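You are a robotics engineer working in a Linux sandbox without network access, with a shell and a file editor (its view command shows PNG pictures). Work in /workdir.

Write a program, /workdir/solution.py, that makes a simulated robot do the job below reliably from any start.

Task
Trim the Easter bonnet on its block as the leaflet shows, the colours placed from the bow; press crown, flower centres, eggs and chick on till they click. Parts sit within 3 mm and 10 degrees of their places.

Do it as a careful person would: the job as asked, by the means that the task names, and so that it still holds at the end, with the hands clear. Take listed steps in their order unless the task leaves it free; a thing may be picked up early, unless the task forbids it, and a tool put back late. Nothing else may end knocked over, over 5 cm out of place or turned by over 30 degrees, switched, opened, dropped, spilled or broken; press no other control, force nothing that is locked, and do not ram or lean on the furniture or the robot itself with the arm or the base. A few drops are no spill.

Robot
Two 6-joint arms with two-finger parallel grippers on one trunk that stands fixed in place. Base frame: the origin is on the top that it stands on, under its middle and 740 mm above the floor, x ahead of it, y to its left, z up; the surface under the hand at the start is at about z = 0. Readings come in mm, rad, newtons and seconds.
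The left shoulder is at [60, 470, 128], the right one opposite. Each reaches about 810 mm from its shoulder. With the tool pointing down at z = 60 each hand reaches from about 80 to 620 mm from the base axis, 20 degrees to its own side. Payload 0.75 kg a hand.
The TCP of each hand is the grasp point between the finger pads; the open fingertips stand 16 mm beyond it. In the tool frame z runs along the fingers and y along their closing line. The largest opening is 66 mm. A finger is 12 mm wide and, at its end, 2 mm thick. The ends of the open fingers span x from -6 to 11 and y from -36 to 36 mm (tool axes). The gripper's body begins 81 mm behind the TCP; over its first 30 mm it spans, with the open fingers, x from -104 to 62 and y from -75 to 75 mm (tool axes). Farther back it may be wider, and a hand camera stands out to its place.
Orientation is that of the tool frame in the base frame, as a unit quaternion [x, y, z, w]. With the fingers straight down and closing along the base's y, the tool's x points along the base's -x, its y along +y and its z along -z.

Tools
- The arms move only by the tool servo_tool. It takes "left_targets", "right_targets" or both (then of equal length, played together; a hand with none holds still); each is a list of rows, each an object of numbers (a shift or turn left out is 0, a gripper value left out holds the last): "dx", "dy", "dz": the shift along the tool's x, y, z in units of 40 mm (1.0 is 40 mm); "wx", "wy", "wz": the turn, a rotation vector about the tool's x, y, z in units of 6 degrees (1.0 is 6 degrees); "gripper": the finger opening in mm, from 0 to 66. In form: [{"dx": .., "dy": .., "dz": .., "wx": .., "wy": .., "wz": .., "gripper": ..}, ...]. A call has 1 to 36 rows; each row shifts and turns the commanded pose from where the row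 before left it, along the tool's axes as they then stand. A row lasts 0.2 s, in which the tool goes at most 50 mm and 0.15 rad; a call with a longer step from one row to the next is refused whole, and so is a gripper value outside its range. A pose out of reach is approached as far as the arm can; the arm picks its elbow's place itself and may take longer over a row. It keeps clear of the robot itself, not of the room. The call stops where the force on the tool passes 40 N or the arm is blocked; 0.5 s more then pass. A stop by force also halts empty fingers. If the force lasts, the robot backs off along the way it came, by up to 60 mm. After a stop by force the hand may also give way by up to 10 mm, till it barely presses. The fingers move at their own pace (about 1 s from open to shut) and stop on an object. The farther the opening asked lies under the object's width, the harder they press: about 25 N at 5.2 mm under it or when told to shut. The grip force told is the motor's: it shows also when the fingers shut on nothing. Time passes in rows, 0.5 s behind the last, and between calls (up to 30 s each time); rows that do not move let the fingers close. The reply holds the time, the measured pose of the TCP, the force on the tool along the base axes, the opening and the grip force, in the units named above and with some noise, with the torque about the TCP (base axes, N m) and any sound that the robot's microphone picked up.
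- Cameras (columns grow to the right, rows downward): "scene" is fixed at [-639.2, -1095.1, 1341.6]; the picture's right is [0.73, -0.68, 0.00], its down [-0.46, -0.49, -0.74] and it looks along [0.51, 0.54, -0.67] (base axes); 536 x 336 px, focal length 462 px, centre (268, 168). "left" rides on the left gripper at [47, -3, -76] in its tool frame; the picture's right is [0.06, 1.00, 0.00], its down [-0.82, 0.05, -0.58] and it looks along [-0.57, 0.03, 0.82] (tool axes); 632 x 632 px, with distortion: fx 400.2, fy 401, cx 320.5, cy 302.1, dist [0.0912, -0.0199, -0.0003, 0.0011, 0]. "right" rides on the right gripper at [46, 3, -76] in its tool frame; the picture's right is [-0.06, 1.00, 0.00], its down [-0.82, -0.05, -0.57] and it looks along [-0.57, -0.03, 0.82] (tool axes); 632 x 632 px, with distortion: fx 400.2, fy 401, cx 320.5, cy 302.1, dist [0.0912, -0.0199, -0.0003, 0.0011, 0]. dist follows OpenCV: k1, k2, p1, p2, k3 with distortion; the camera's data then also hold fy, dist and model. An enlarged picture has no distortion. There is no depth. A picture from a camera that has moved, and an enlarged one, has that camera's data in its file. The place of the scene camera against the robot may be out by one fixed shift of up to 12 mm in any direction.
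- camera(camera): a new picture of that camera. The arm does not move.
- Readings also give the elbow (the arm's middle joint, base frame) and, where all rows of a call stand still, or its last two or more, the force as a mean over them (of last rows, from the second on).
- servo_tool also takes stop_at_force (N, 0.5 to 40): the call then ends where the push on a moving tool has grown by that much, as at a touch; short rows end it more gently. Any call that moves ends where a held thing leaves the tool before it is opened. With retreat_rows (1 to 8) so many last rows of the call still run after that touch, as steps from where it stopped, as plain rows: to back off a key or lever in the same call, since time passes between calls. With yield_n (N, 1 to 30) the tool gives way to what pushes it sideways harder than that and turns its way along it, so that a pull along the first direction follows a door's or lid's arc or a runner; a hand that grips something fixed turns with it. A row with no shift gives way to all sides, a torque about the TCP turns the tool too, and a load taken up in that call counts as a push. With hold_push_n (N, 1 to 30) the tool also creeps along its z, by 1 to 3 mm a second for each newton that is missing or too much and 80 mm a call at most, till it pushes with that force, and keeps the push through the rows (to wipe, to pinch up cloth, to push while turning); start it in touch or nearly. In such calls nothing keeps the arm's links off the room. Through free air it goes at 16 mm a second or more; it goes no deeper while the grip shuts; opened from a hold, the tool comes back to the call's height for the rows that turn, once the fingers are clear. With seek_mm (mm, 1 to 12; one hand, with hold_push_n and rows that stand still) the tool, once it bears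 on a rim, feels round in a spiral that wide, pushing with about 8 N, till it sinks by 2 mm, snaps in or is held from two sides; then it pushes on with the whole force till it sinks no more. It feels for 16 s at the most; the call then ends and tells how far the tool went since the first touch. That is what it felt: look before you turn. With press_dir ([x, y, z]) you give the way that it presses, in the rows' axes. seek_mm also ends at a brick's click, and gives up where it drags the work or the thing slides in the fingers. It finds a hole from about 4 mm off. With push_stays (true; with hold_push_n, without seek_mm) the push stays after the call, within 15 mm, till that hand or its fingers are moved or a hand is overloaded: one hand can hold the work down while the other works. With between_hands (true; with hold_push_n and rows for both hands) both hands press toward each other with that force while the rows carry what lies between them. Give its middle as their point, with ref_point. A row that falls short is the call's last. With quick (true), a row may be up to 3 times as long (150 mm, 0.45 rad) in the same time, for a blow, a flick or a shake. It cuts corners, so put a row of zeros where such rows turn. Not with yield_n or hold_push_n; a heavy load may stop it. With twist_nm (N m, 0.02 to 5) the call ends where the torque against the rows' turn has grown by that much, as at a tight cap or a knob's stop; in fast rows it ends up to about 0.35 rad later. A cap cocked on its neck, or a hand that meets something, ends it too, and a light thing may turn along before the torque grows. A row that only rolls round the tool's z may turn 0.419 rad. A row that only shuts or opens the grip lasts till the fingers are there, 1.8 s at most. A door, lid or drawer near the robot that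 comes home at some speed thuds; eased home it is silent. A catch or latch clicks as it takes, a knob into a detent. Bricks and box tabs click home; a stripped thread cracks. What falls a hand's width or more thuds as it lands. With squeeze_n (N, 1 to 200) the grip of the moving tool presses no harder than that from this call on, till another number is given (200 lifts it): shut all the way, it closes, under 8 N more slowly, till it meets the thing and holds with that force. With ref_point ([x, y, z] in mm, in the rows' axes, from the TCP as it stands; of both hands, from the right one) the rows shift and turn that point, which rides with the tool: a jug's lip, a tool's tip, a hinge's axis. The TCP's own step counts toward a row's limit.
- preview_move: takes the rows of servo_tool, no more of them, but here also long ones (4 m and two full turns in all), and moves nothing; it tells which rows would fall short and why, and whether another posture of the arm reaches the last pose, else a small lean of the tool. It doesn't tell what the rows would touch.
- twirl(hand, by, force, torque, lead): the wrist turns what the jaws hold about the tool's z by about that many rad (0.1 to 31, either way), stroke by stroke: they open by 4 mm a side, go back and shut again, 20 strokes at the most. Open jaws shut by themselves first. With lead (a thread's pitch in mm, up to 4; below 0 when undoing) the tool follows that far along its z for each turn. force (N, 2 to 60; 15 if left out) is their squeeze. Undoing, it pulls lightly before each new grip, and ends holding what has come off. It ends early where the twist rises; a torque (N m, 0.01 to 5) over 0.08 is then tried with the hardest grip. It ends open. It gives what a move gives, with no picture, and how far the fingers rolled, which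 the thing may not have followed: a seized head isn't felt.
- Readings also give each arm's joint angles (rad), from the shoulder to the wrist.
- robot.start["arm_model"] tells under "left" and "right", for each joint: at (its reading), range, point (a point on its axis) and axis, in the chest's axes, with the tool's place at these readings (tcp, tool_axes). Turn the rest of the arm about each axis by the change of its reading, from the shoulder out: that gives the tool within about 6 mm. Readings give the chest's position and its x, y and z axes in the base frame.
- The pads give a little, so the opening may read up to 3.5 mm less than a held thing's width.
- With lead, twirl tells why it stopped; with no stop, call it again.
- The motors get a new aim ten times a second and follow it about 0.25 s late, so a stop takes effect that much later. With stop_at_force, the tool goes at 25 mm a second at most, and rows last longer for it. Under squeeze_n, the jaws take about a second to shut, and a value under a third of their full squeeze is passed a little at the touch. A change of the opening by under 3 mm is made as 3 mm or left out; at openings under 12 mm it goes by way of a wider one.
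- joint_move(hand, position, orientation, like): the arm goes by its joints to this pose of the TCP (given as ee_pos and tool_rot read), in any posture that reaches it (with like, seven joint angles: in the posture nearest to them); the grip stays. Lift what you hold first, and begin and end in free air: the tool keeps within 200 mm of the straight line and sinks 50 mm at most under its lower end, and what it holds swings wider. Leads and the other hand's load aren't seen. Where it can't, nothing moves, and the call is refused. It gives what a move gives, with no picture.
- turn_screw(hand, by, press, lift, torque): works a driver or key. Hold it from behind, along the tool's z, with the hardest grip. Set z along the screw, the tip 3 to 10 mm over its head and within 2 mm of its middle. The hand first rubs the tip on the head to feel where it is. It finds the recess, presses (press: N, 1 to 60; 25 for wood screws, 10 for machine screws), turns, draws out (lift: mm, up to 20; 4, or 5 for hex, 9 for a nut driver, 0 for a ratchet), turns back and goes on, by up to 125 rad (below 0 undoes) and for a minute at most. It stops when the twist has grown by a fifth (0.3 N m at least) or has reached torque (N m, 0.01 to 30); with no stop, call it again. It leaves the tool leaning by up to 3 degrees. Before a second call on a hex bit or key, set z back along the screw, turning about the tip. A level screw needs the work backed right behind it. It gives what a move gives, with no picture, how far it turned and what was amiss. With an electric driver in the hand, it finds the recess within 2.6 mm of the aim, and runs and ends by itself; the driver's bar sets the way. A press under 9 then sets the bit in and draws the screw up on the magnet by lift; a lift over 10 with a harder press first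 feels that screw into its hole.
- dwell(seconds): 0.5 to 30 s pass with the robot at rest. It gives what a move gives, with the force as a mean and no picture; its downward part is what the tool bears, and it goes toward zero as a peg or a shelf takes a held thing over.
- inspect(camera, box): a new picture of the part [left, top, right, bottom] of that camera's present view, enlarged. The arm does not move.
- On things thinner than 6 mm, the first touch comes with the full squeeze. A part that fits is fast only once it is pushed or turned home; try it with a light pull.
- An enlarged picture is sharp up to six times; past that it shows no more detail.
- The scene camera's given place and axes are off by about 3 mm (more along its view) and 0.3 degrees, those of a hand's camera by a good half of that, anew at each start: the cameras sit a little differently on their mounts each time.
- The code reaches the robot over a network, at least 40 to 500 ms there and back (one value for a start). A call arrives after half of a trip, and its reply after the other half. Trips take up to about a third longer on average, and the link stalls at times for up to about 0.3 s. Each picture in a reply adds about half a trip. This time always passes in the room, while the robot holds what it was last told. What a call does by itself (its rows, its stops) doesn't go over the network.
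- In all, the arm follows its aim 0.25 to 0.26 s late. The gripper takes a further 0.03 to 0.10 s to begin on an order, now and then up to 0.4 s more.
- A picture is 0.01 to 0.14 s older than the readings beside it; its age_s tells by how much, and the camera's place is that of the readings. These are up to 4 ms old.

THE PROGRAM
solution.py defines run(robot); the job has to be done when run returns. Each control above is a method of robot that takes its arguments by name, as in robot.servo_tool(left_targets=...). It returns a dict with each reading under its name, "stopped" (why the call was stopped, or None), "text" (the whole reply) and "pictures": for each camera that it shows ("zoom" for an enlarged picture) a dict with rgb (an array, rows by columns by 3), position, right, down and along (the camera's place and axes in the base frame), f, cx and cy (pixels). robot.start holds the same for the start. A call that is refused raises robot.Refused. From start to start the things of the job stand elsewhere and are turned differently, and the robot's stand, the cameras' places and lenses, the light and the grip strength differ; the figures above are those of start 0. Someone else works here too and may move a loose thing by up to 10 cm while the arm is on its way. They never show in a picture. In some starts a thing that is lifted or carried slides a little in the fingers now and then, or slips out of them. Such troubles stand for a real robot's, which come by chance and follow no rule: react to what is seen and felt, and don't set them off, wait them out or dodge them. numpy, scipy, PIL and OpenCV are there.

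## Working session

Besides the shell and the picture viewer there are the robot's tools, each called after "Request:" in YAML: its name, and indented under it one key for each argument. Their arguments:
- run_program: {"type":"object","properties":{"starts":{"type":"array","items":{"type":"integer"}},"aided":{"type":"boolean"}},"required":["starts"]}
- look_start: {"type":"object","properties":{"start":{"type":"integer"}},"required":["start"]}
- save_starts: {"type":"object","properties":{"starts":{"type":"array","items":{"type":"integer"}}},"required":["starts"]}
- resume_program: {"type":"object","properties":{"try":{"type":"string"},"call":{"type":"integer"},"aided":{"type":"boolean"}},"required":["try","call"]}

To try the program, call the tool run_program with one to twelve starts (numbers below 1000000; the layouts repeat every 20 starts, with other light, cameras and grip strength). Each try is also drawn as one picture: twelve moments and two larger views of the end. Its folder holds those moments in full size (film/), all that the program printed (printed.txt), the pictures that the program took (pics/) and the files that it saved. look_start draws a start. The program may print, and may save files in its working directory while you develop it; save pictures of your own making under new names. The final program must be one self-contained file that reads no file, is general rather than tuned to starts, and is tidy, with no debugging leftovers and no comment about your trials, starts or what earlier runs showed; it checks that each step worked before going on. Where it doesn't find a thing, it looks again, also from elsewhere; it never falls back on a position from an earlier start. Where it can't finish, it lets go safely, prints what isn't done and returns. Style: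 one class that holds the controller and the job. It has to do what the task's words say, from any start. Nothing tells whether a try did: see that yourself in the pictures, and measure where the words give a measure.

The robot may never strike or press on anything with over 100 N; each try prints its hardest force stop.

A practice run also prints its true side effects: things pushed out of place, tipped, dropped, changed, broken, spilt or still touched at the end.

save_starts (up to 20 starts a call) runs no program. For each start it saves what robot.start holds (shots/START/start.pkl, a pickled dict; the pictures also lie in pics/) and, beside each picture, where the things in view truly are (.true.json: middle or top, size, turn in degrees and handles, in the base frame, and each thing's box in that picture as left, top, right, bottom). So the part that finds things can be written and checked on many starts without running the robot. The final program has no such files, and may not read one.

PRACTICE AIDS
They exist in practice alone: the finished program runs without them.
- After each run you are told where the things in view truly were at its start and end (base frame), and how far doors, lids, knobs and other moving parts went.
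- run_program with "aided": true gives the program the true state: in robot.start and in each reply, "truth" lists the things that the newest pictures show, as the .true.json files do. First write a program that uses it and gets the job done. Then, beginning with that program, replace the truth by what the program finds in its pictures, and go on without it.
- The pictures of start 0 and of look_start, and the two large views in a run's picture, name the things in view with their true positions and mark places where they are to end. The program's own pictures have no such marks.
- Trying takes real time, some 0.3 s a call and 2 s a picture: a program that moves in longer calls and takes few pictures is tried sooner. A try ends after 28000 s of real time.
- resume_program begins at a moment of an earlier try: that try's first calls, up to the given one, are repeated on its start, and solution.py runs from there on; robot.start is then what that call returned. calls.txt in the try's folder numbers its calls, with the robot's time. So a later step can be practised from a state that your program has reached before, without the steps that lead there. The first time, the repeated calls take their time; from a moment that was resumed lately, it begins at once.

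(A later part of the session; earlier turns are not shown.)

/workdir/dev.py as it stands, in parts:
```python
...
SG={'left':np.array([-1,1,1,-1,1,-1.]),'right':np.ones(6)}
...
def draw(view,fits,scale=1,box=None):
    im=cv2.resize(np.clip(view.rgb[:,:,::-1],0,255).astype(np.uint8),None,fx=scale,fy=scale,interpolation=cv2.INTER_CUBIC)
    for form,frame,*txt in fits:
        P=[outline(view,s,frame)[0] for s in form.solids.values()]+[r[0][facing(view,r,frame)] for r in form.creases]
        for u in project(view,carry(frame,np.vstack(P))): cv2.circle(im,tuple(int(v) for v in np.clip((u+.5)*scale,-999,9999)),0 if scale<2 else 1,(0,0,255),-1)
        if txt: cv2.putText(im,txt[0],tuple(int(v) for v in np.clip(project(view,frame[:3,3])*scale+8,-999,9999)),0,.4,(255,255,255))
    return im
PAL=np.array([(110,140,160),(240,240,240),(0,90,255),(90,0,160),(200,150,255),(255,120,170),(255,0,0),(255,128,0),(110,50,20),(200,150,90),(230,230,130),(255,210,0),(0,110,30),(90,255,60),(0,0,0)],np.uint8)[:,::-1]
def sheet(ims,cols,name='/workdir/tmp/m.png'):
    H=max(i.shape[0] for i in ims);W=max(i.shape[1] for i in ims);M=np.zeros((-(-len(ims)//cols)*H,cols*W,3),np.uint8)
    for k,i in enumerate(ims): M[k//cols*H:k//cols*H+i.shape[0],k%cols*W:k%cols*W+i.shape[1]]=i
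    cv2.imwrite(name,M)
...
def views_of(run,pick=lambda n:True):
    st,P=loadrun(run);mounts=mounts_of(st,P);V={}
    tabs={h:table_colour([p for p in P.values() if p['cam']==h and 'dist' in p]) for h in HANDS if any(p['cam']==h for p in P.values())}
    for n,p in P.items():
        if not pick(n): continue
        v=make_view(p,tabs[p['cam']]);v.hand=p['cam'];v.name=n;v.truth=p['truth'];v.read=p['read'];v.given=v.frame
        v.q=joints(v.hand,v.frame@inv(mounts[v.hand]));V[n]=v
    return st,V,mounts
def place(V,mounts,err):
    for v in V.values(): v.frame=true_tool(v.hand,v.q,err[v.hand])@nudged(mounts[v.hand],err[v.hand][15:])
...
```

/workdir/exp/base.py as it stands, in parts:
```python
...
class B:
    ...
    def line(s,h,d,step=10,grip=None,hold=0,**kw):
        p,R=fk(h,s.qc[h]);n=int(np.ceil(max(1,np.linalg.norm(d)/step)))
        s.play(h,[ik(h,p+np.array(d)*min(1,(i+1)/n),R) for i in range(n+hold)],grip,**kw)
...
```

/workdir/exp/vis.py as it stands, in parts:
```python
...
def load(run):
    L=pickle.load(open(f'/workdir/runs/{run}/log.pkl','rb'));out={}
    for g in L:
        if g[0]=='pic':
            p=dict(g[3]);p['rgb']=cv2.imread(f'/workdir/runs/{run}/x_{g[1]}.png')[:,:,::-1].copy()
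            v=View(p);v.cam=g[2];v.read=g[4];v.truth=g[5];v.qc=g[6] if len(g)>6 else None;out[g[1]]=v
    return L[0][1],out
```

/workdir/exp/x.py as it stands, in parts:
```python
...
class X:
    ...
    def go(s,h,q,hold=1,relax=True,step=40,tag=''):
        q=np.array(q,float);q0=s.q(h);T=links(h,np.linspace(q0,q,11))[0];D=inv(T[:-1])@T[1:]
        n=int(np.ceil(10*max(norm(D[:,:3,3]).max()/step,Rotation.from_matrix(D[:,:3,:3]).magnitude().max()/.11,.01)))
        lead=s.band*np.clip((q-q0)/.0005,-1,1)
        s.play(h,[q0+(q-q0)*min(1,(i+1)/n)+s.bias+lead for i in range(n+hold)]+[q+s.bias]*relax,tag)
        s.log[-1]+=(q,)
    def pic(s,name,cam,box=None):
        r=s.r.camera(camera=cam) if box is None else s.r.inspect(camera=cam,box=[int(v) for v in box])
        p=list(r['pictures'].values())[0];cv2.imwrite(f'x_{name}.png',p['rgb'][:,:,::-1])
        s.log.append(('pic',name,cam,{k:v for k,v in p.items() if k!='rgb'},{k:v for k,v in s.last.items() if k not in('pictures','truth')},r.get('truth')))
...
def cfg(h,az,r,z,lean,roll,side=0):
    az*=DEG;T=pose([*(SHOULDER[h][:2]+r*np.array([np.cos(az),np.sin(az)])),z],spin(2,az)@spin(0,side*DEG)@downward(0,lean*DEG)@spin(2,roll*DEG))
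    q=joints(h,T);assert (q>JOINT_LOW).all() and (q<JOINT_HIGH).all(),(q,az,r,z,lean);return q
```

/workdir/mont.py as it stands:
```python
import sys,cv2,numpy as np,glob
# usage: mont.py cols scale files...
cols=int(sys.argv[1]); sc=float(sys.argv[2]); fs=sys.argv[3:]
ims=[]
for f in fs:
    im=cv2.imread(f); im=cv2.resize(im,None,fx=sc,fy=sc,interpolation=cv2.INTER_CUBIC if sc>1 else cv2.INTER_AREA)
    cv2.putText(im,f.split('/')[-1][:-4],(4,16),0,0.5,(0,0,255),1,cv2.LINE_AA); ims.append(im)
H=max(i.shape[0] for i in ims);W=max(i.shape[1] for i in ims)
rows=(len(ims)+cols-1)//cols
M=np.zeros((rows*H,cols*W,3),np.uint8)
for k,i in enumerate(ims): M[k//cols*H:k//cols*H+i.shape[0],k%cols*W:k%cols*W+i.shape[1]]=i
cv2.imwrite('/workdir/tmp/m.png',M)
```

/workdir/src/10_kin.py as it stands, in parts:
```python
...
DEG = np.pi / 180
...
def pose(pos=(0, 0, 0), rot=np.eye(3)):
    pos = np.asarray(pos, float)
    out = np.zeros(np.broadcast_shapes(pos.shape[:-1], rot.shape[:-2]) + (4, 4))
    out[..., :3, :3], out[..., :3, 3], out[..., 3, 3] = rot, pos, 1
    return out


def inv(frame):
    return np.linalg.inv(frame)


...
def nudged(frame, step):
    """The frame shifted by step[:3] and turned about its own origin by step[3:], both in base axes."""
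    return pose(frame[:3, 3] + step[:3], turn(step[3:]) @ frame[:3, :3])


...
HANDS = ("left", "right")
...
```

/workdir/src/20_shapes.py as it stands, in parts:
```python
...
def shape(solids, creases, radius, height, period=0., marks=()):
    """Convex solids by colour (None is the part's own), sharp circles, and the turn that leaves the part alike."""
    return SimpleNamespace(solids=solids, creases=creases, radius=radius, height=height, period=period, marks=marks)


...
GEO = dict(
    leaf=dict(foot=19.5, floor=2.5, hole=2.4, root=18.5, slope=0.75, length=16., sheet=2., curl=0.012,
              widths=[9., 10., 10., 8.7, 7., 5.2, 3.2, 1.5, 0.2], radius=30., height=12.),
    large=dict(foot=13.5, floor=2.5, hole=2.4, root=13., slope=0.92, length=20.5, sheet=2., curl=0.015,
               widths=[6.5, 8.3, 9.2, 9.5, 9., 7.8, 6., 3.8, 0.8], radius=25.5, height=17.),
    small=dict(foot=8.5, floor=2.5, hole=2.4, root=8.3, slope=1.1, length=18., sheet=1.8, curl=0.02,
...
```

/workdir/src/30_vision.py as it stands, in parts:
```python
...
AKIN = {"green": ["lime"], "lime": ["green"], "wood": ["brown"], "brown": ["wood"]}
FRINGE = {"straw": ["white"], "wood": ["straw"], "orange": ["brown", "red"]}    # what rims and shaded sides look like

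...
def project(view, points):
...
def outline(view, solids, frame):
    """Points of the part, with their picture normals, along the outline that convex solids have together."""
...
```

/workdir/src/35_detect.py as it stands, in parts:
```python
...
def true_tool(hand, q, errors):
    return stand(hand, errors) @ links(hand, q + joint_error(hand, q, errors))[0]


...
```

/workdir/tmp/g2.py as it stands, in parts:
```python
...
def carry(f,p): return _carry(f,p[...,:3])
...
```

View /workdir/tmp/m.png

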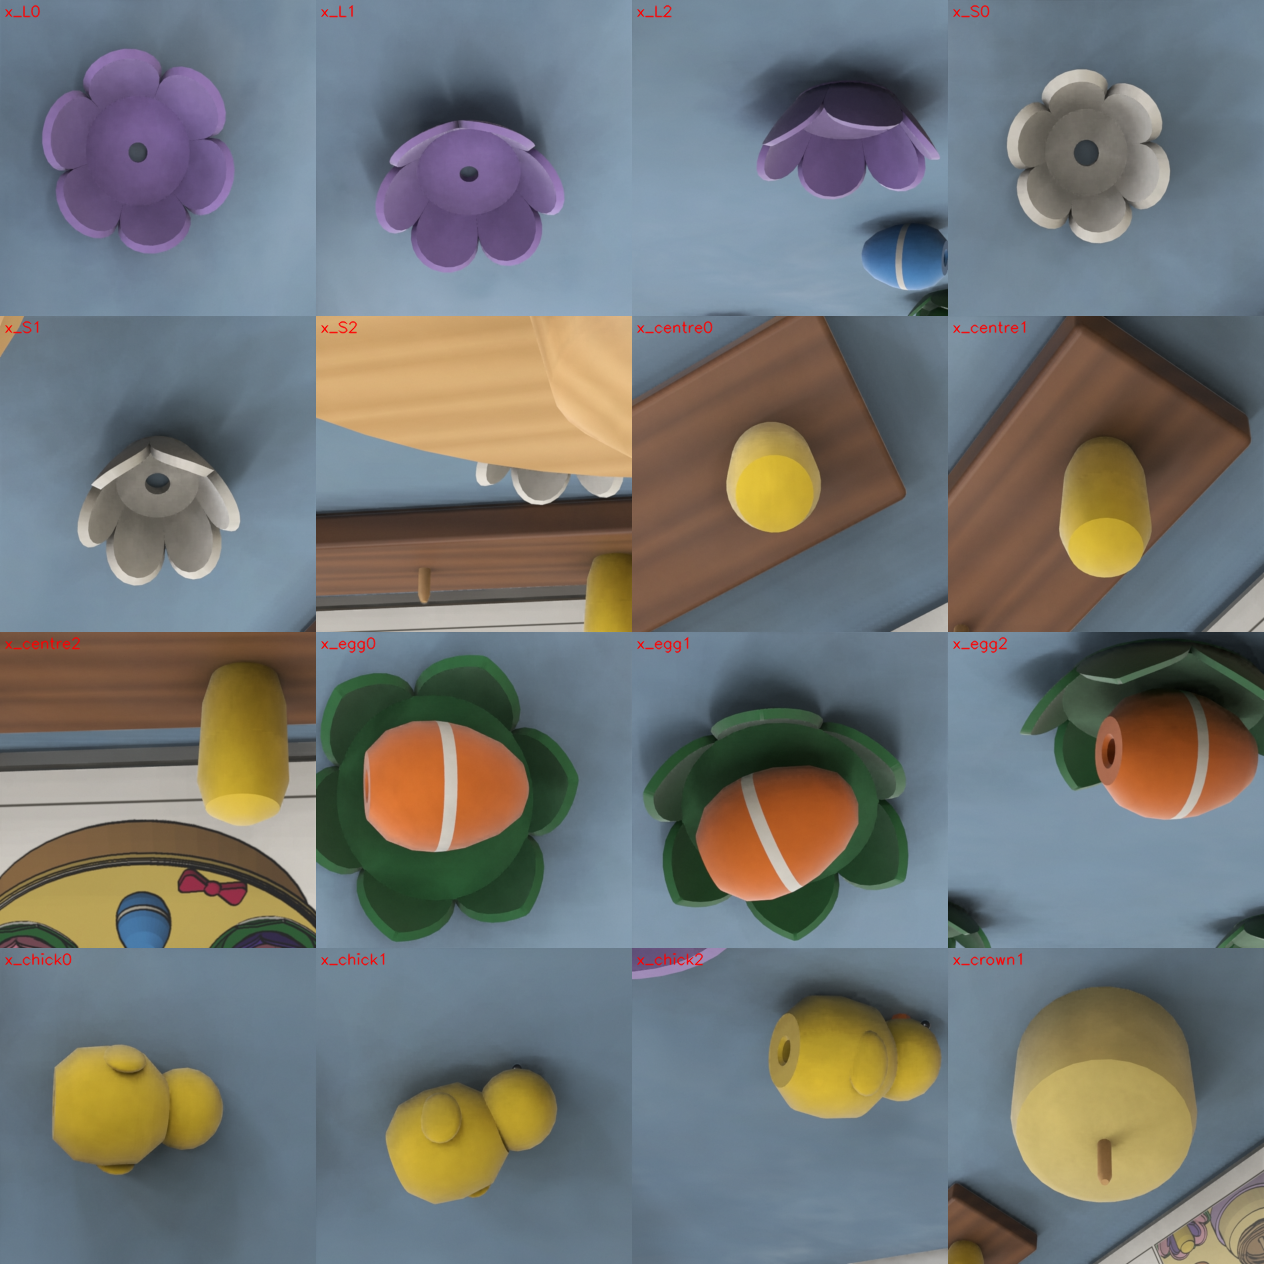

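```bash
cd /workdir && R=runs/009_start10; python mont.py 3 0.66 $R/x_fing66.png $R/x_fing35.png $R/x_fing00.png $R/x_grip_a.png $R/x_grip_b.png $R/x_grip_c.png
```

```text
(no output)
```

View /workdir/tmp/m.png

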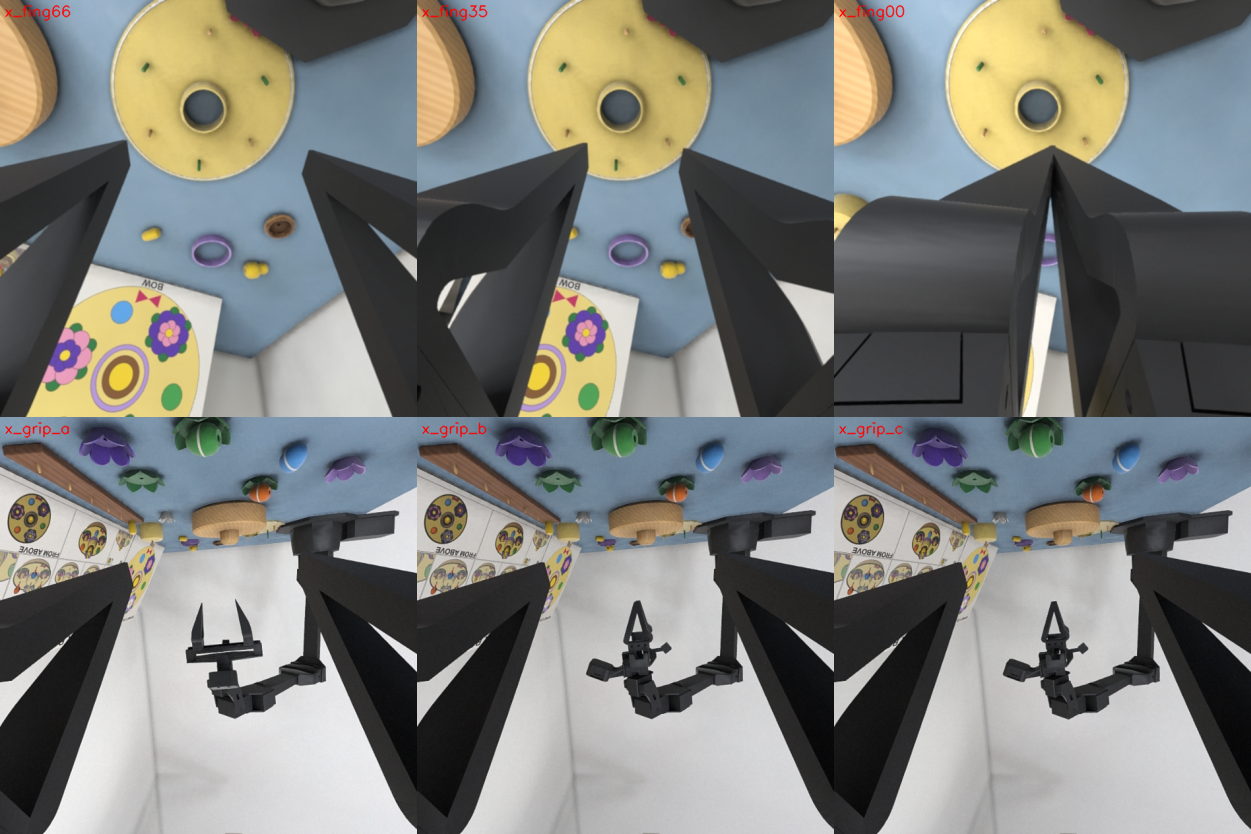

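```bash
cd /workdir && cat tmp/g1.py && python - <<'E'
import json
exec(open('src/10_kin.py').read());exec(open('src/20_shapes.py').read())
g=json.load(open('tmp/geo.json'))
for k in('leaf','large','small'): g[k]=GEO[k]
json.dump(g,open('tmp/geo.json','w'))
E
sed -i 's/FRINGE = {"straw": \["white"\], /FRINGE = {"straw": ["white"], "gold": ["straw"], /' src/30_vision.py
cat > tmp/t3.py <<'E'
exec(open('/workdir/dev.py').read())
run='009_start10'
st,V,mounts=views_of(run);err,M=pickle.load(open(f'tmp/best_{run}.pkl','rb'));place(V,mounts,err)
for m in M: print(m['sort'],m['frame'][:3,3],m['views'])
print({t['name']+str(t['centre']):t['size'] for v in V.values() for t in v.truth or [] if 'centre' in t['name']})
sheet([cv2.resize(np.hstack([v.rgb[:,:,::-1].astype(np.uint8),PAL[v.label]]),None,fx=.33,fy=.33) for n,v in V.items() if not v.dist.any() and n[:2] in('ce','ch','cr','S0','S1','ne','ha')],3)
E
python tmp/t3.py
```

```text
# calibrate runs and collect part instances
exec(open('/workdir/dev.py').read())
for run in sys.argv[1:]:
    st,V,mounts=views_of(run);err,S=auto_cal(V,mounts,True)
    for h in HANDS: e=err[h];print('  ',h,e[:6]/DEG,e[6:9]*1e3,e[9:12],e[12:15]/DEG,e[15:18],e[18:]/DEG)
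    F=[f for v in V.values() if v.dist.any() for f in spot(v,[s for s in COUNT if s[0] in ROLLING],0.) if f.quality>.55 and f.bare>.4]+[f for f in S if f.res<8]
    pickle.dump((err,[(f.sort,f.view.name,f.frame,f.quality,hasattr(f,'bow')) for f in F]),open(f'tmp/cal_{run}.pkl','wb'))
('egg', 'orange') [236.43  78.96  17.13] ['block1_w', 'block2_w', 'block2_w', 'ring2_w', 'ring2_w', 'egg2_w', 'block1', 'ring2', 'ring2', 'egg2']
('egg', 'blue') [227.63  -2.22  15.48] ['block2_w', 'ring1_w', 'L0_w', 'egg1_w']
('brim', 'straw') [242.21 445.3   -0.02] ['v00', 'v01', 'v02', 'v03', 'v04', 'v05', 'v06', 'fing66', 'fing50', 'fing35', 'fing20', 'fing08', 'fing00']
('crown', 'straw') [487.39 287.27   0.  ] ['v00', 'v02', 'v05', 'v05', 'v05', 'block1_w', 'crown0_w', 'centre1_w', 'crown0']
('large', 'lilac') [141.66  51.34  -0.02] ['v00', 'ring2_w', 'L2_w', 'L2']
('leaf', 'green') [411.98  15.37  -0.01] ['v00', 'v05', 'block0_w', 'block1_w', 'ring0_w', 'S1_w', 'egg0_w']
('small', 'white') [425.89 192.76   0.01] ['v00', 'v01', 'block0_w', 'block1_w', 'crown1_w', 'S1_w', 'block1', 'S1']
('block', 'wood') [302.33 232.     0.05] ['v01', 'v05', 'block0_w', 'block1_w', 'S1_w', 'S2_w', 'block0', 'block1']
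('band', 'lilac') [439.42 558.04  -0.05] ['v02', 'v03', 'v04', 'v06', 'fing66', 'fing50', 'fing35', 'fing20', 'fing08', 'hatband0_w', 'hatband1_w', 'hatband2_w', 'nest1_w', 'nest2_w', 'chick0_w', 'chick1_w', 'chick2_w', 'hatband0', 'hatband1', 'hatband2']
('nest', 'brown') [346.29 621.88   0.03] ['v03', 'nest0_w', 'nest0']
('large', 'purple') [411.7  -80.72  -0.01] ['block1_w', 'S1_w']
('small', 'purple') [ 249.16 -193.23    0.  ] ['ring0_w', 'ring1_w', 'L0_w', 'egg0_w', 'egg1_w']
{'flower centre[499.0, 198.0, 23.0]': [16.0, 16.0, 26.0], 'flower centre[445.0, 460.0, 8.0]': [16.0, 16.0, 26.0]}
```

View /workdir/tmp/m.png

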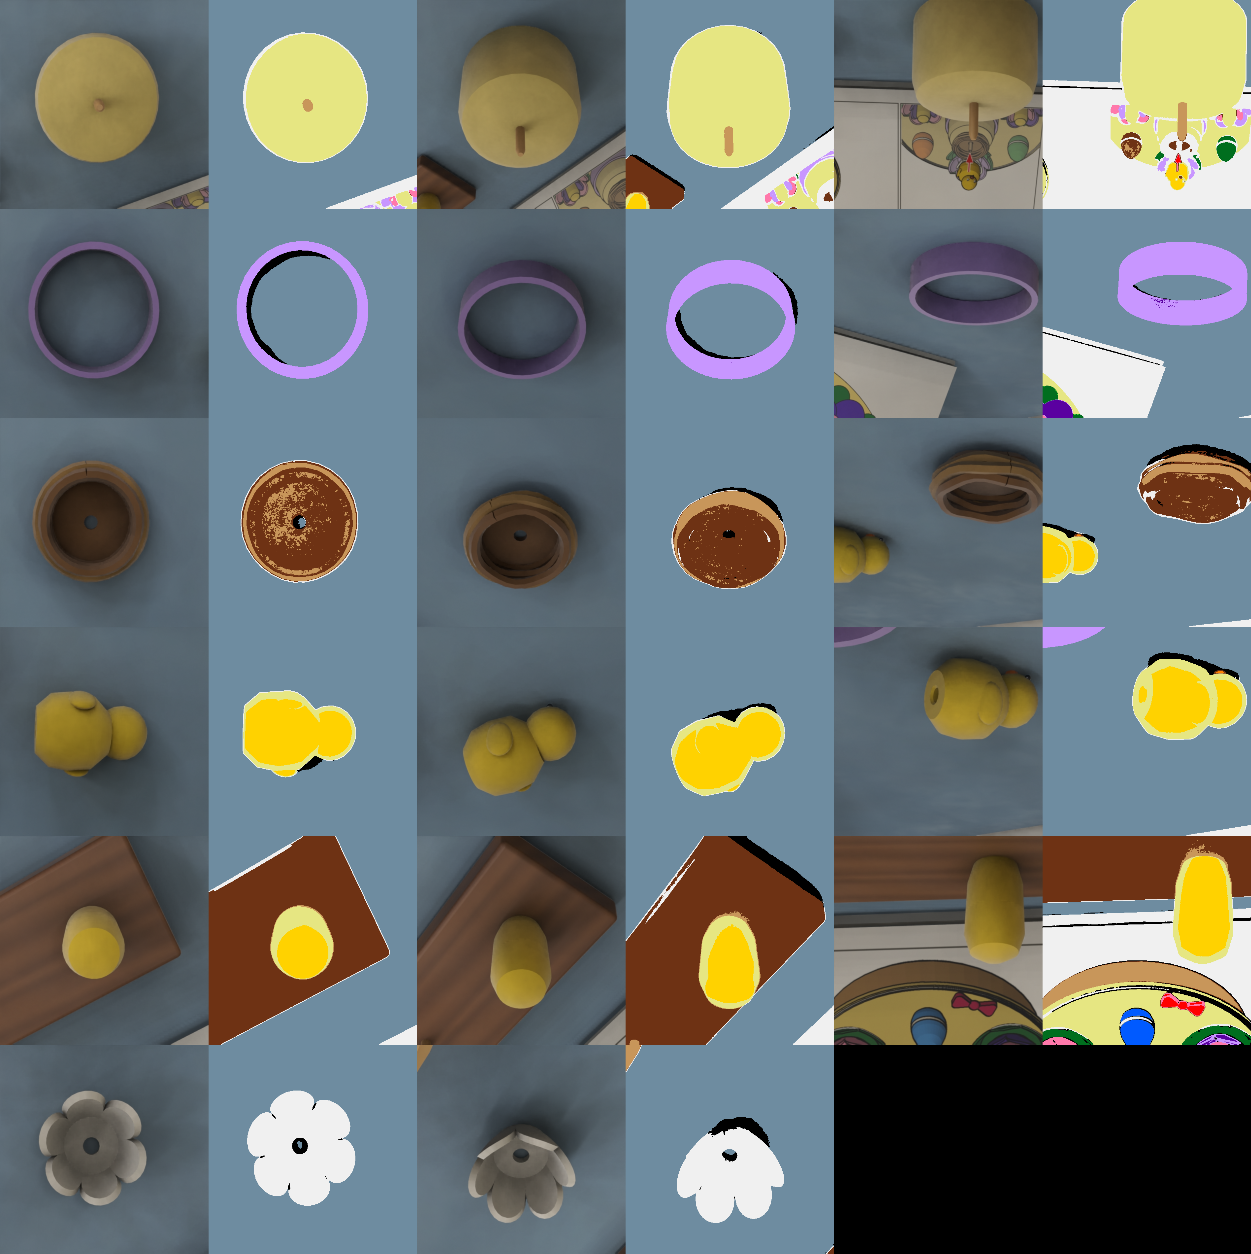

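```bash
cd /workdir && cat > exp/e10.py <<'E'
def run(robot):
    import os
    print(os.getcwd(),os.path.exists('/workdir/tmp/geo.json'))
    x=X(robot)
    x.go('right',cfg('right',20,300,300,0,0));x.go('left',cfg('left',-20,300,300,0,0))
    x.go('right',cfg('right',62,300,215,55,0))
    for k,roll in enumerate((-60,30,120,-150,-15)):
        x.go('left',cfg('left',-62,500,135,0,roll));x.pic(f'g{k}','right');x.pic(f'z{k}','right',[150,80,490,420])
    x.last=robot.servo_tool(left_targets=[dict(gripper=0)])
    for k,roll in enumerate((-60,30)):
        x.go('left',cfg('left',-62,500,135,0,roll));x.pic(f'c{k}','right',[150,80,490,420])
    x.go('left',cfg('left',-62,400,135,0,0))
    for w in(66,50,40,30,22,14,0):
        x.last=robot.servo_tool(left_targets=[dict(gripper=w)]*3,right_targets=[dict(gripper=w)]*3);x.pic(f'fl{w}','left');x.pic(f'fr{w}','right')
        print(w,x.last['left_grip_width'],x.last['right_grip_width'],x.last['left_finger_force'],x.last['time_s'])
    print(x.last['text'])
    pickle.dump(x.log,open('log.pkl','wb'))
E
cat src/10_kin.py exp/x.py exp/e10.py > solution.py
```

```text
(no output)
```

Request:
run_program:
  starts: [10]
  aided: true

```text
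start 10: the program ran to its end; ended at 66 s after 46 calls; force stops 0; side effects: none; picture: runs/013_start10/film.png
truly, at the start (base frame, mm): wooden hat block middle [302.0, 232.0, 34.0], turned -85.0 degrees; bonnet brim middle [242.0, 445.0, 13.0], turned -88.0 degrees; lilac hatband middle [439.0, 558.0, 7.0], turned 172.0 degrees; yarn nest middle [347.0, 622.0, 7.0], turned -145.0 degrees; felt leaf ring middle [251.0, 82.0, 6.0], turned -81.0 degrees; large pink flower middle [568.0, -129.0, 9.0], turned 168.0 degrees; small purple flower middle [249.0, -193.0, 9.0], turned -143.0 degrees; felt leaf ring middle [412.0, 16.0, 6.0], turned 43.0 degrees; large lilac flower middle [142.0, 51.0, 9.0], turned -5.0 degrees; small white flower middle [425.0, 193.0, 9.0], turned -23.0 degrees; felt leaf ring middle [319.0, -79.0, 6.0], turned -92.0 degrees; large purple flower middle [412.0, -81.0, 9.0], turned -77.0 degrees; small pink flower middle [400.0, -168.0, 9.0], turned 36.0 degrees; bonnet crown middle [488.0, 287.0, 26.0], turned 119.0 degrees; flower centre middle [499.0, 198.0, 23.0], turned -91.0 degrees; blue felt egg middle [221.0, -14.0, 12.0], turned -124.0 degrees
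truly, at the end (base frame, mm): wooden hat block middle [302.0, 232.0, 34.0], turned -85.0 degrees; bonnet brim middle [242.0, 445.0, 13.0], turned -88.0 degrees; lilac hatband middle [439.0, 558.0, 7.0], turned 172.0 degrees; yarn nest middle [347.0, 622.0, 7.0], turned -145.0 degrees; felt leaf ring middle [251.0, 82.0, 6.0], turned -81.0 degrees; large pink flower middle [568.0, -129.0, 9.0], turned 168.0 degrees; felt leaf ring middle [412.0, 16.0, 6.0], turned 43.0 degrees; large lilac flower middle [142.0, 51.0, 9.0], turned -5.0 degrees; small white flower middle [425.0, 193.0, 9.0], turned -23.0 degrees; felt leaf ring middle [319.0, -79.0, 6.0], turned -92.0 degrees; large purple flower middle [412.0, -81.0, 9.0], turned -77.0 degrees; small pink flower middle [400.0, -168.0, 9.0], turned 36.0 degrees; bonnet crown middle [488.0, 287.0, 26.0], turned 119.0 degrees; felt chick middle [441.0, 643.0, 12.0], turned -159.0 degrees; flower centre middle [499.0, 198.0, 23.0], turned -91.0 degrees; blue felt egg middle [221.0, -14.0, 12.0], turned -124.0 degrees
/workdir/runs/013_start10 True
66 65.5 66.1 0.0 52.8
50 50.4 50.0 0.0 54.9
40 40.6 39.9 0.1 57.1
30 30.4 30.1 0.1 59.2
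22 22.4 22.0 0.1 61.3
14 14.3 14.0 0.1 63.4
0 0.0 0.0 18.4 65.5
time_s: 65.5
left_ee_pos: [251.2, 116.5, 139.0]
left_tool_rot: [0.516, 0.857, 0.001, 0.005]
left_force: [-0.9, 1.3, -0.2]
left_mean force: [-0.26, 0.54, -0.34]
left_ft_torque: [-0.09, -0.08, 0.01]
left_grip_width: 0.0
left_finger_force: 18.4
left_joint angles: [1.079, 0.171, 0.0, 1.651, -0.009, 1.312, -0.003]
left_elbow: [111.9, 372.9, 413.0]
right_ee_pos: [198.4, -207.9, 216.4]
right_tool_rot: [-0.458, 0.756, 0.24, 0.402]
right_force: [-1.1, -0.8, -0.3]
right_mean force: [-1.08, -0.68, -0.62]
right_ft_torque: [-0.03, 0.05, -0.04]
right_grip_width: 0.0
right_finger_force: 20.8
right_joint angles: [1.086, -0.759, 0.0, 2.524, -0.003, 0.403, -0.002]
right_elbow: [-16.1, -614.0, 387.1]
left joints allow a turn about the tool's z of: [2.967, -2.967]
right joints allow a turn about the tool's z of: [2.967, -2.967]
chest position: [-0.1, 0.1, 127.8]
chest axes: [[1.0, 0.0, 0.0], [0.0, 1.0, 0.0], [0.0, 0.0, 1.0]]
```

```bash
cd /workdir && R=runs/013_start10; python mont.py 3 0.66 $R/x_z0.png $R/x_z1.png $R/x_z2.png $R/x_z3.png $R/x_c0.png $R/x_c1.png; python - <<'E'
import pickle
s=pickle.load(open('/workdir/shots/0/start.pkl','rb'))
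for j in s['arm_model']['left']['joints'] if 'joints' in s['arm_model']['left'] else s['arm_model']['left'].items(): print(j)
E
```

```text
('at', [0.00349, -0.06545, 0.0, 1.73398, -0.00035, 1.49243, 0.00279])
('range', [[-3.05433, 3.05433], [-1.81514, 1.22173], [0.0, 0.0], [0.03491, 3.10669], [-3.05433, 3.05433], [-1.8326, 2.19911], [-3.05433, 3.05433]])
('point', [[60.0, 470.0, -48.0], [60.0, 470.0, 0.0], [60.0, 470.0, 0.0], [99.8, 469.9, 303.3], [298.9, 469.2, 283.8], [398.4, 468.8, 274.0], [396.3, 468.8, 169.3]])
('axis', [[0.0, 0.0, -1.0], [0.0035, 1.0, 0.0], [0.0, 0.0, 0.0], [0.0035, 1.0, 0.0], [-0.9952, 0.0035, 0.0977], [0.0036, 1.0, 0.0003], [0.0194, -0.0004, 0.9998]])
('slides', [False, False, False, False, False, False, False])
('tcp', [394.6, 468.9, 74.3])
('tool_axes', [[-0.9998, 0.0, 0.0187], [0.0, 1.0, 0.0004], [-0.0187, 0.0004, -0.9998]])
```

View /workdir/tmp/m.png

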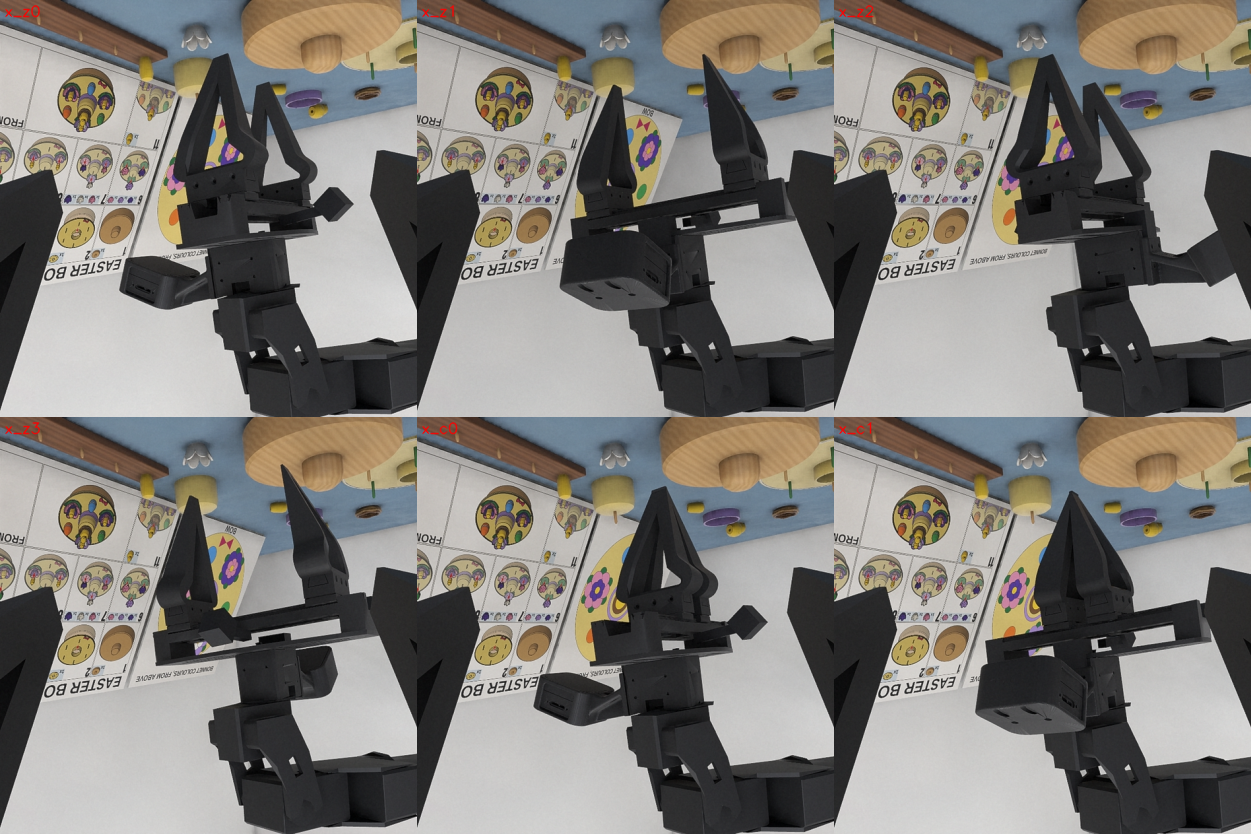

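```bash
cd /workdir && cat > tmp/t4.py <<'E'
exec(open('/workdir/dev.py').read())
st,V,mounts=views_of('013_start10');err,M=pickle.load(open('tmp/best_009_start10.pkl','rb'));place(V,mounts,err)
for h in HANDS: e=err[h];print('  ',h,e[:6]/DEG,e[6:9]*1e3,e[9:12],e[12:15]/DEG,e[15:18],e[18:]/DEG);print(mounts[h])
ims=[]
for n,axis in(('z0',0),('z1',1),('z2',0),('c1',1)):
    v=V[n];T=true_tool('left',np.array(v.read['left_joint angles'])[[0,1,3,4,5,6]]*SG['left'],err['left'])
    print(n,(inv(T)@v.frame)[:3,3])
    a,z=np.meshgrid(np.arange(-140,140,.5),np.arange(-200,40,.5));P=np.zeros(a.shape+(3,));P[...,axis]=a;P[...,2]=z
    u=np.float32(project(v,carry(T,P)));im=cv2.remap(np.clip(v.rgb*1.8,0,255).astype(np.uint8)[:,:,::-1],u[...,0],u[...,1],1)
    for k in range(0,560,40): cv2.line(im,(k,0),(k,480),(0,0,255) if k==280 else (0,160,0),1);cv2.putText(im,str(k//2-140),(k+1,475),0,.35,(0,0,255))
    for k in range(0,480,40): cv2.line(im,(0,k),(560,k),(0,0,255) if k==400 else (0,160,0),1);cv2.putText(im,str(k//2-200),(0,k-2),0,.35,(0,0,255))
    ims.append(im)
sheet(ims,2)
E
python tmp/t4.py
```

```text
   left [-0.74  0.57  0.03  2.6  -0.43 -0.19] [-0.07  0.27 -1.91] [-1.4  -1.64  0.75] [ 0.25 -0.65 -0.07] [ 1.31 -2.04  1.34] [0.16 0.07 0.02]
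[[  0.06  -0.82  -0.58  45.96]
 [  1.     0.05   0.03  -2.98]
 [  0.    -0.58   0.82 -74.74]
 [  0.     0.     0.     1.  ]]
   right [0. 0. 0. 0. 0. 0.] [0. 0. 0.] [0. 0. 0.] [0. 0. 0.] [0. 0. 0.] [0. 0. 0.]
[[ -0.06  -0.82  -0.57  46.79]
 [  1.    -0.05  -0.03   2.95]
 [  0.    -0.58   0.82 -76.75]
 [  0.     0.     0.     1.  ]]
z0 [ 117.7  -316.07 -102.81]
z1 [-316.3  -122.73 -108.59]
z2 [-119.93  315.9  -105.27]
c1 [-315.41 -122.59 -101.96]
```

View /workdir/tmp/m.png

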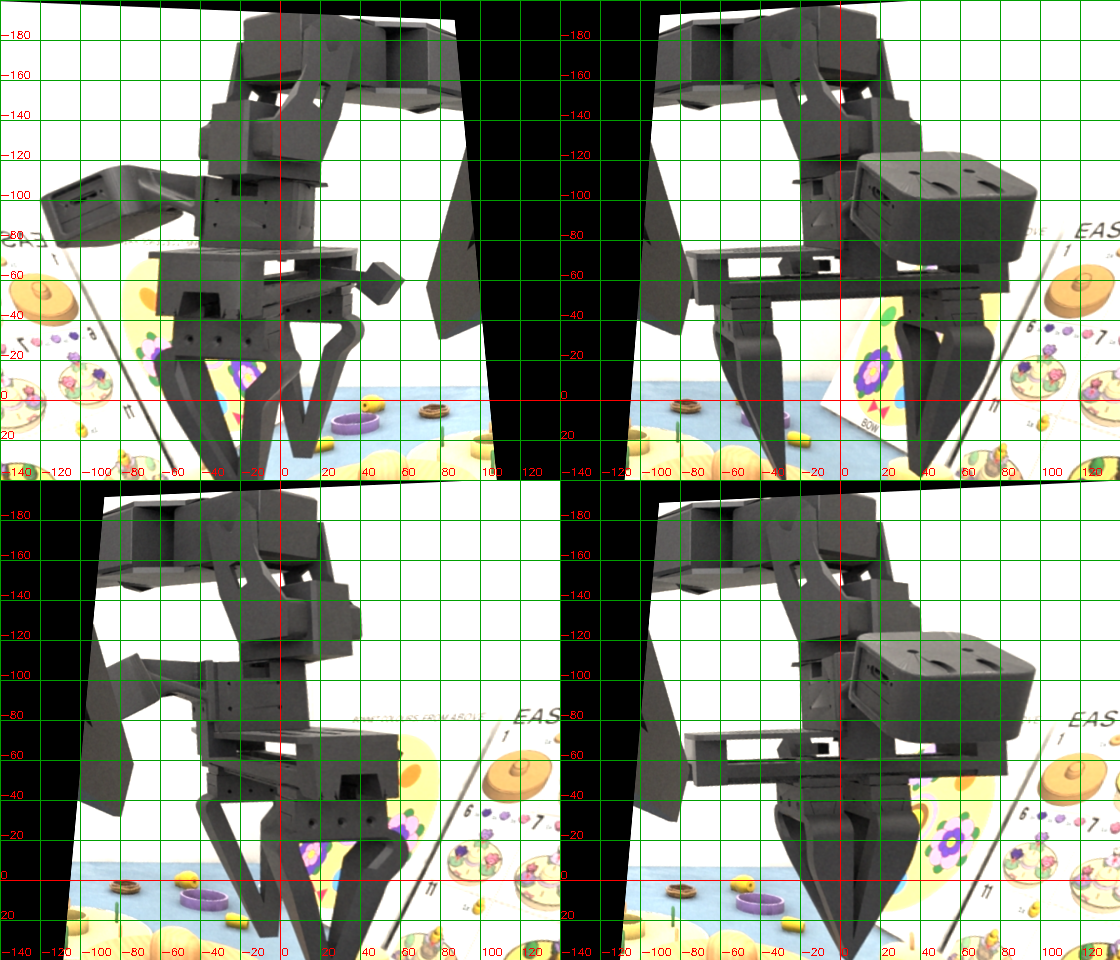

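```bash
cd /workdir && cat > tmp/t5.py <<'E'
exec(open('/workdir/dev.py').read())
from scipy.optimize import least_squares
def finger(p,w,s):
    x0,x1,t,a0,a1,b,g=p
    P=np.array([[x0,0,16],[x1,0,16],[x0,t,16],[x1,t,16],[x0-a0*60,g*60,-44],[x1+a1*60,g*60,-44],[x0-a0*60,t+b*60,-44],[x1+a1*60,t+b*60,-44]])
    return (P+[0,w/2,0])*[1,s,1]
def contour(v,img):
    g=cv2.GaussianBlur(img.mean(2).astype(np.float32),(0,0),.6);return g
def edges(v,g,form,reach):
    P,N=outline(v,form,pose());k=(P[:,2]>-22);P,N=P[k],N[k];u=project(v,P);o=np.arange(-reach,reach+.1,.5)
    line=np.float32(u[:,None]+N[:,None]*o[:,None]);pr=cv2.remap(g,line[...,0],line[...,1],1,borderMode=1);d=pr[:,2:]-pr[:,:-2]
    b=d.argmax(1);ok=(d.max(1)>8)&(u>5).all(1)&(u<626).all(1)
    return P[ok],N[ok],(u+N*o[1:-1][b][:,None])[ok]
st,V,mounts=views_of('013_start10',lambda n:n[0]=='f')
p=np.array([-3.5,8.5,2,.32,.32,.43,.02]);d={h:np.zeros(6) for h in HANDS}
def res(x,data):
    out=[]
    for v,h,w,s,Wt,N,U in data:
        v.frame=nudged(mounts[h],x[7+6*HANDS.index(h):][:6]);out.append(np.sum((project(v,Wt@finger(x[:7],w,s))-U)*N,1))
    return np.r_[np.concatenate(out),x[7:]/np.tile([2,2,2,.004,.004,.004],2)*3,(x[:7]-p)*[.5,.5,.5,1,1,1,1]]
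from scipy.optimize import nnls
x=np.r_[p,np.zeros(12)]
for reach in(25,15,8,4,3):
    data=[]
    for n,v in V.items():
        w=v.read[v.hand+'_grip_width']
        if w<10: continue
        v.frame=nudged(mounts[v.hand],x[7+6*HANDS.index(v.hand):][:6]);g=contour(v,v.rgb)
        for s in(-1,1):
            F=np.c_[finger(x[:7],w,s),np.eye(8)];c=carry;carry=lambda f,P:c(f,P[...,:3])
            P,N=outline(v,[F],pose());carry=c
            k=P[:,2]>-22;P,N=P[k],N[k];u=project(v,P[:,:3]);o=np.arange(-reach,reach+.1,.5)
            line=np.float32(u[:,None]+N[:,None]*o[:,None]);pr=cv2.remap(g,line[...,0],line[...,1],1,borderMode=1);dd=(pr[:,2:]-pr[:,:-2])*(pr[:,1:-1]<90)
            b=dd.argmax(1);ok=(dd.max(1)>8)&(u>5).all(1)&(u<626).all(1)
            data.append((v,v.hand,w,s,P[ok,3:],N[ok],(u+N*o[1:-1][b][:,None])[ok]))
    r=least_squares(res,x,args=(data,),loss='cauchy',f_scale=reach/5);x=r.x;print(x[:7],x[7:10],x[10:13]/DEG,x[13:16],x[16:]/DEG,np.median(abs(r.fun)))
ims=[]
for n in('fl66','fl30','fl14','fr66','fr40','fr0'):
    v=V[n];v.frame=nudged(mounts[v.hand],x[7+6*HANDS.index(v.hand):][:6]);v.rgb*=1.6
    ims.append(cv2.resize(draw(v,[(shape({None:[finger(x[:7],v.read[v.hand+'_grip_width'],s) for s in(-1,1)]},[],1,1),pose())],2),None,fx=.33,fy=.33,interpolation=cv2.INTER_AREA))
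sheet(ims,3)
E
python tmp/t5.py
```

```text
[-3.61  6.03  1.8   0.38  0.08  1.36  0.11] [ 1.18 -0.8   0.36] [ 0.32 -0.74  0.79] [-0.83 -0.39 -2.83] [-0.01  0.17  0.65] 0.6260150417924466
[-3.24  6.58  1.58  0.38  0.49 -1.27  0.11] [ 0.35 -1.95  0.27] [ 0.04 -0.02  0.06] [-0.18 -1.3  -2.44] [ 0.02  0.01 -0.17] 0.3959773029104694Traceback (most recent call last):
  File "/workdir/tmp/t5.py", line 33, in <module>
    line=np.float32(u[:,None]+N[:,None]*o[:,None]);pr=cv2.remap(g,line[...,0],line[...,1],1,borderMode=1);dd=(pr[:,2:]-pr[:,:-2])*(pr[:,1:-1]<90)
                                                      ~~~~~~~~~^^^^^^^^^^^^^^^^^^^^^^^^^^^^^^^^^^^^^^^^^^
cv2.error: OpenCV(4.12.0) /io/opencv/modules/imgproc/src/imgwarp.cpp:1703: error: (-215:Assertion failed) !_map1.empty() in function 'remap'
```

View /workdir/tmp/m.png

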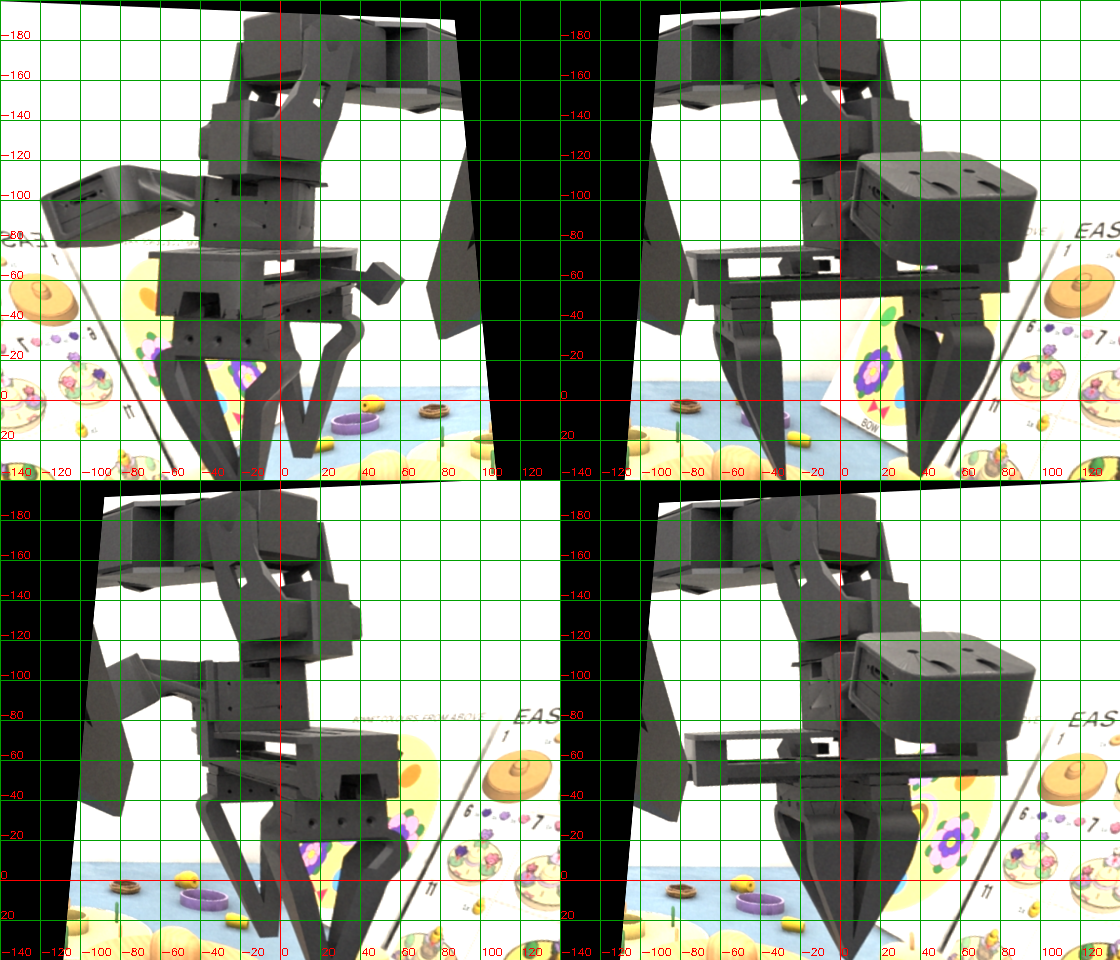

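```bash
cd /workdir && python - <<'E'
import cv2,numpy as np
R='runs/013_start10/'
ims=[np.clip((cv2.imread(R+f'x_{n}.png')/255.)**.6*255,0,255).astype(np.uint8)[150:560] for n in('fl66','fl30','fl14','fl0')]
cv2.imwrite('tmp/m.png',np.vstack([np.hstack(ims[:2]),np.hstack(ims[2:])]))
E
```

```text
(no output)
```

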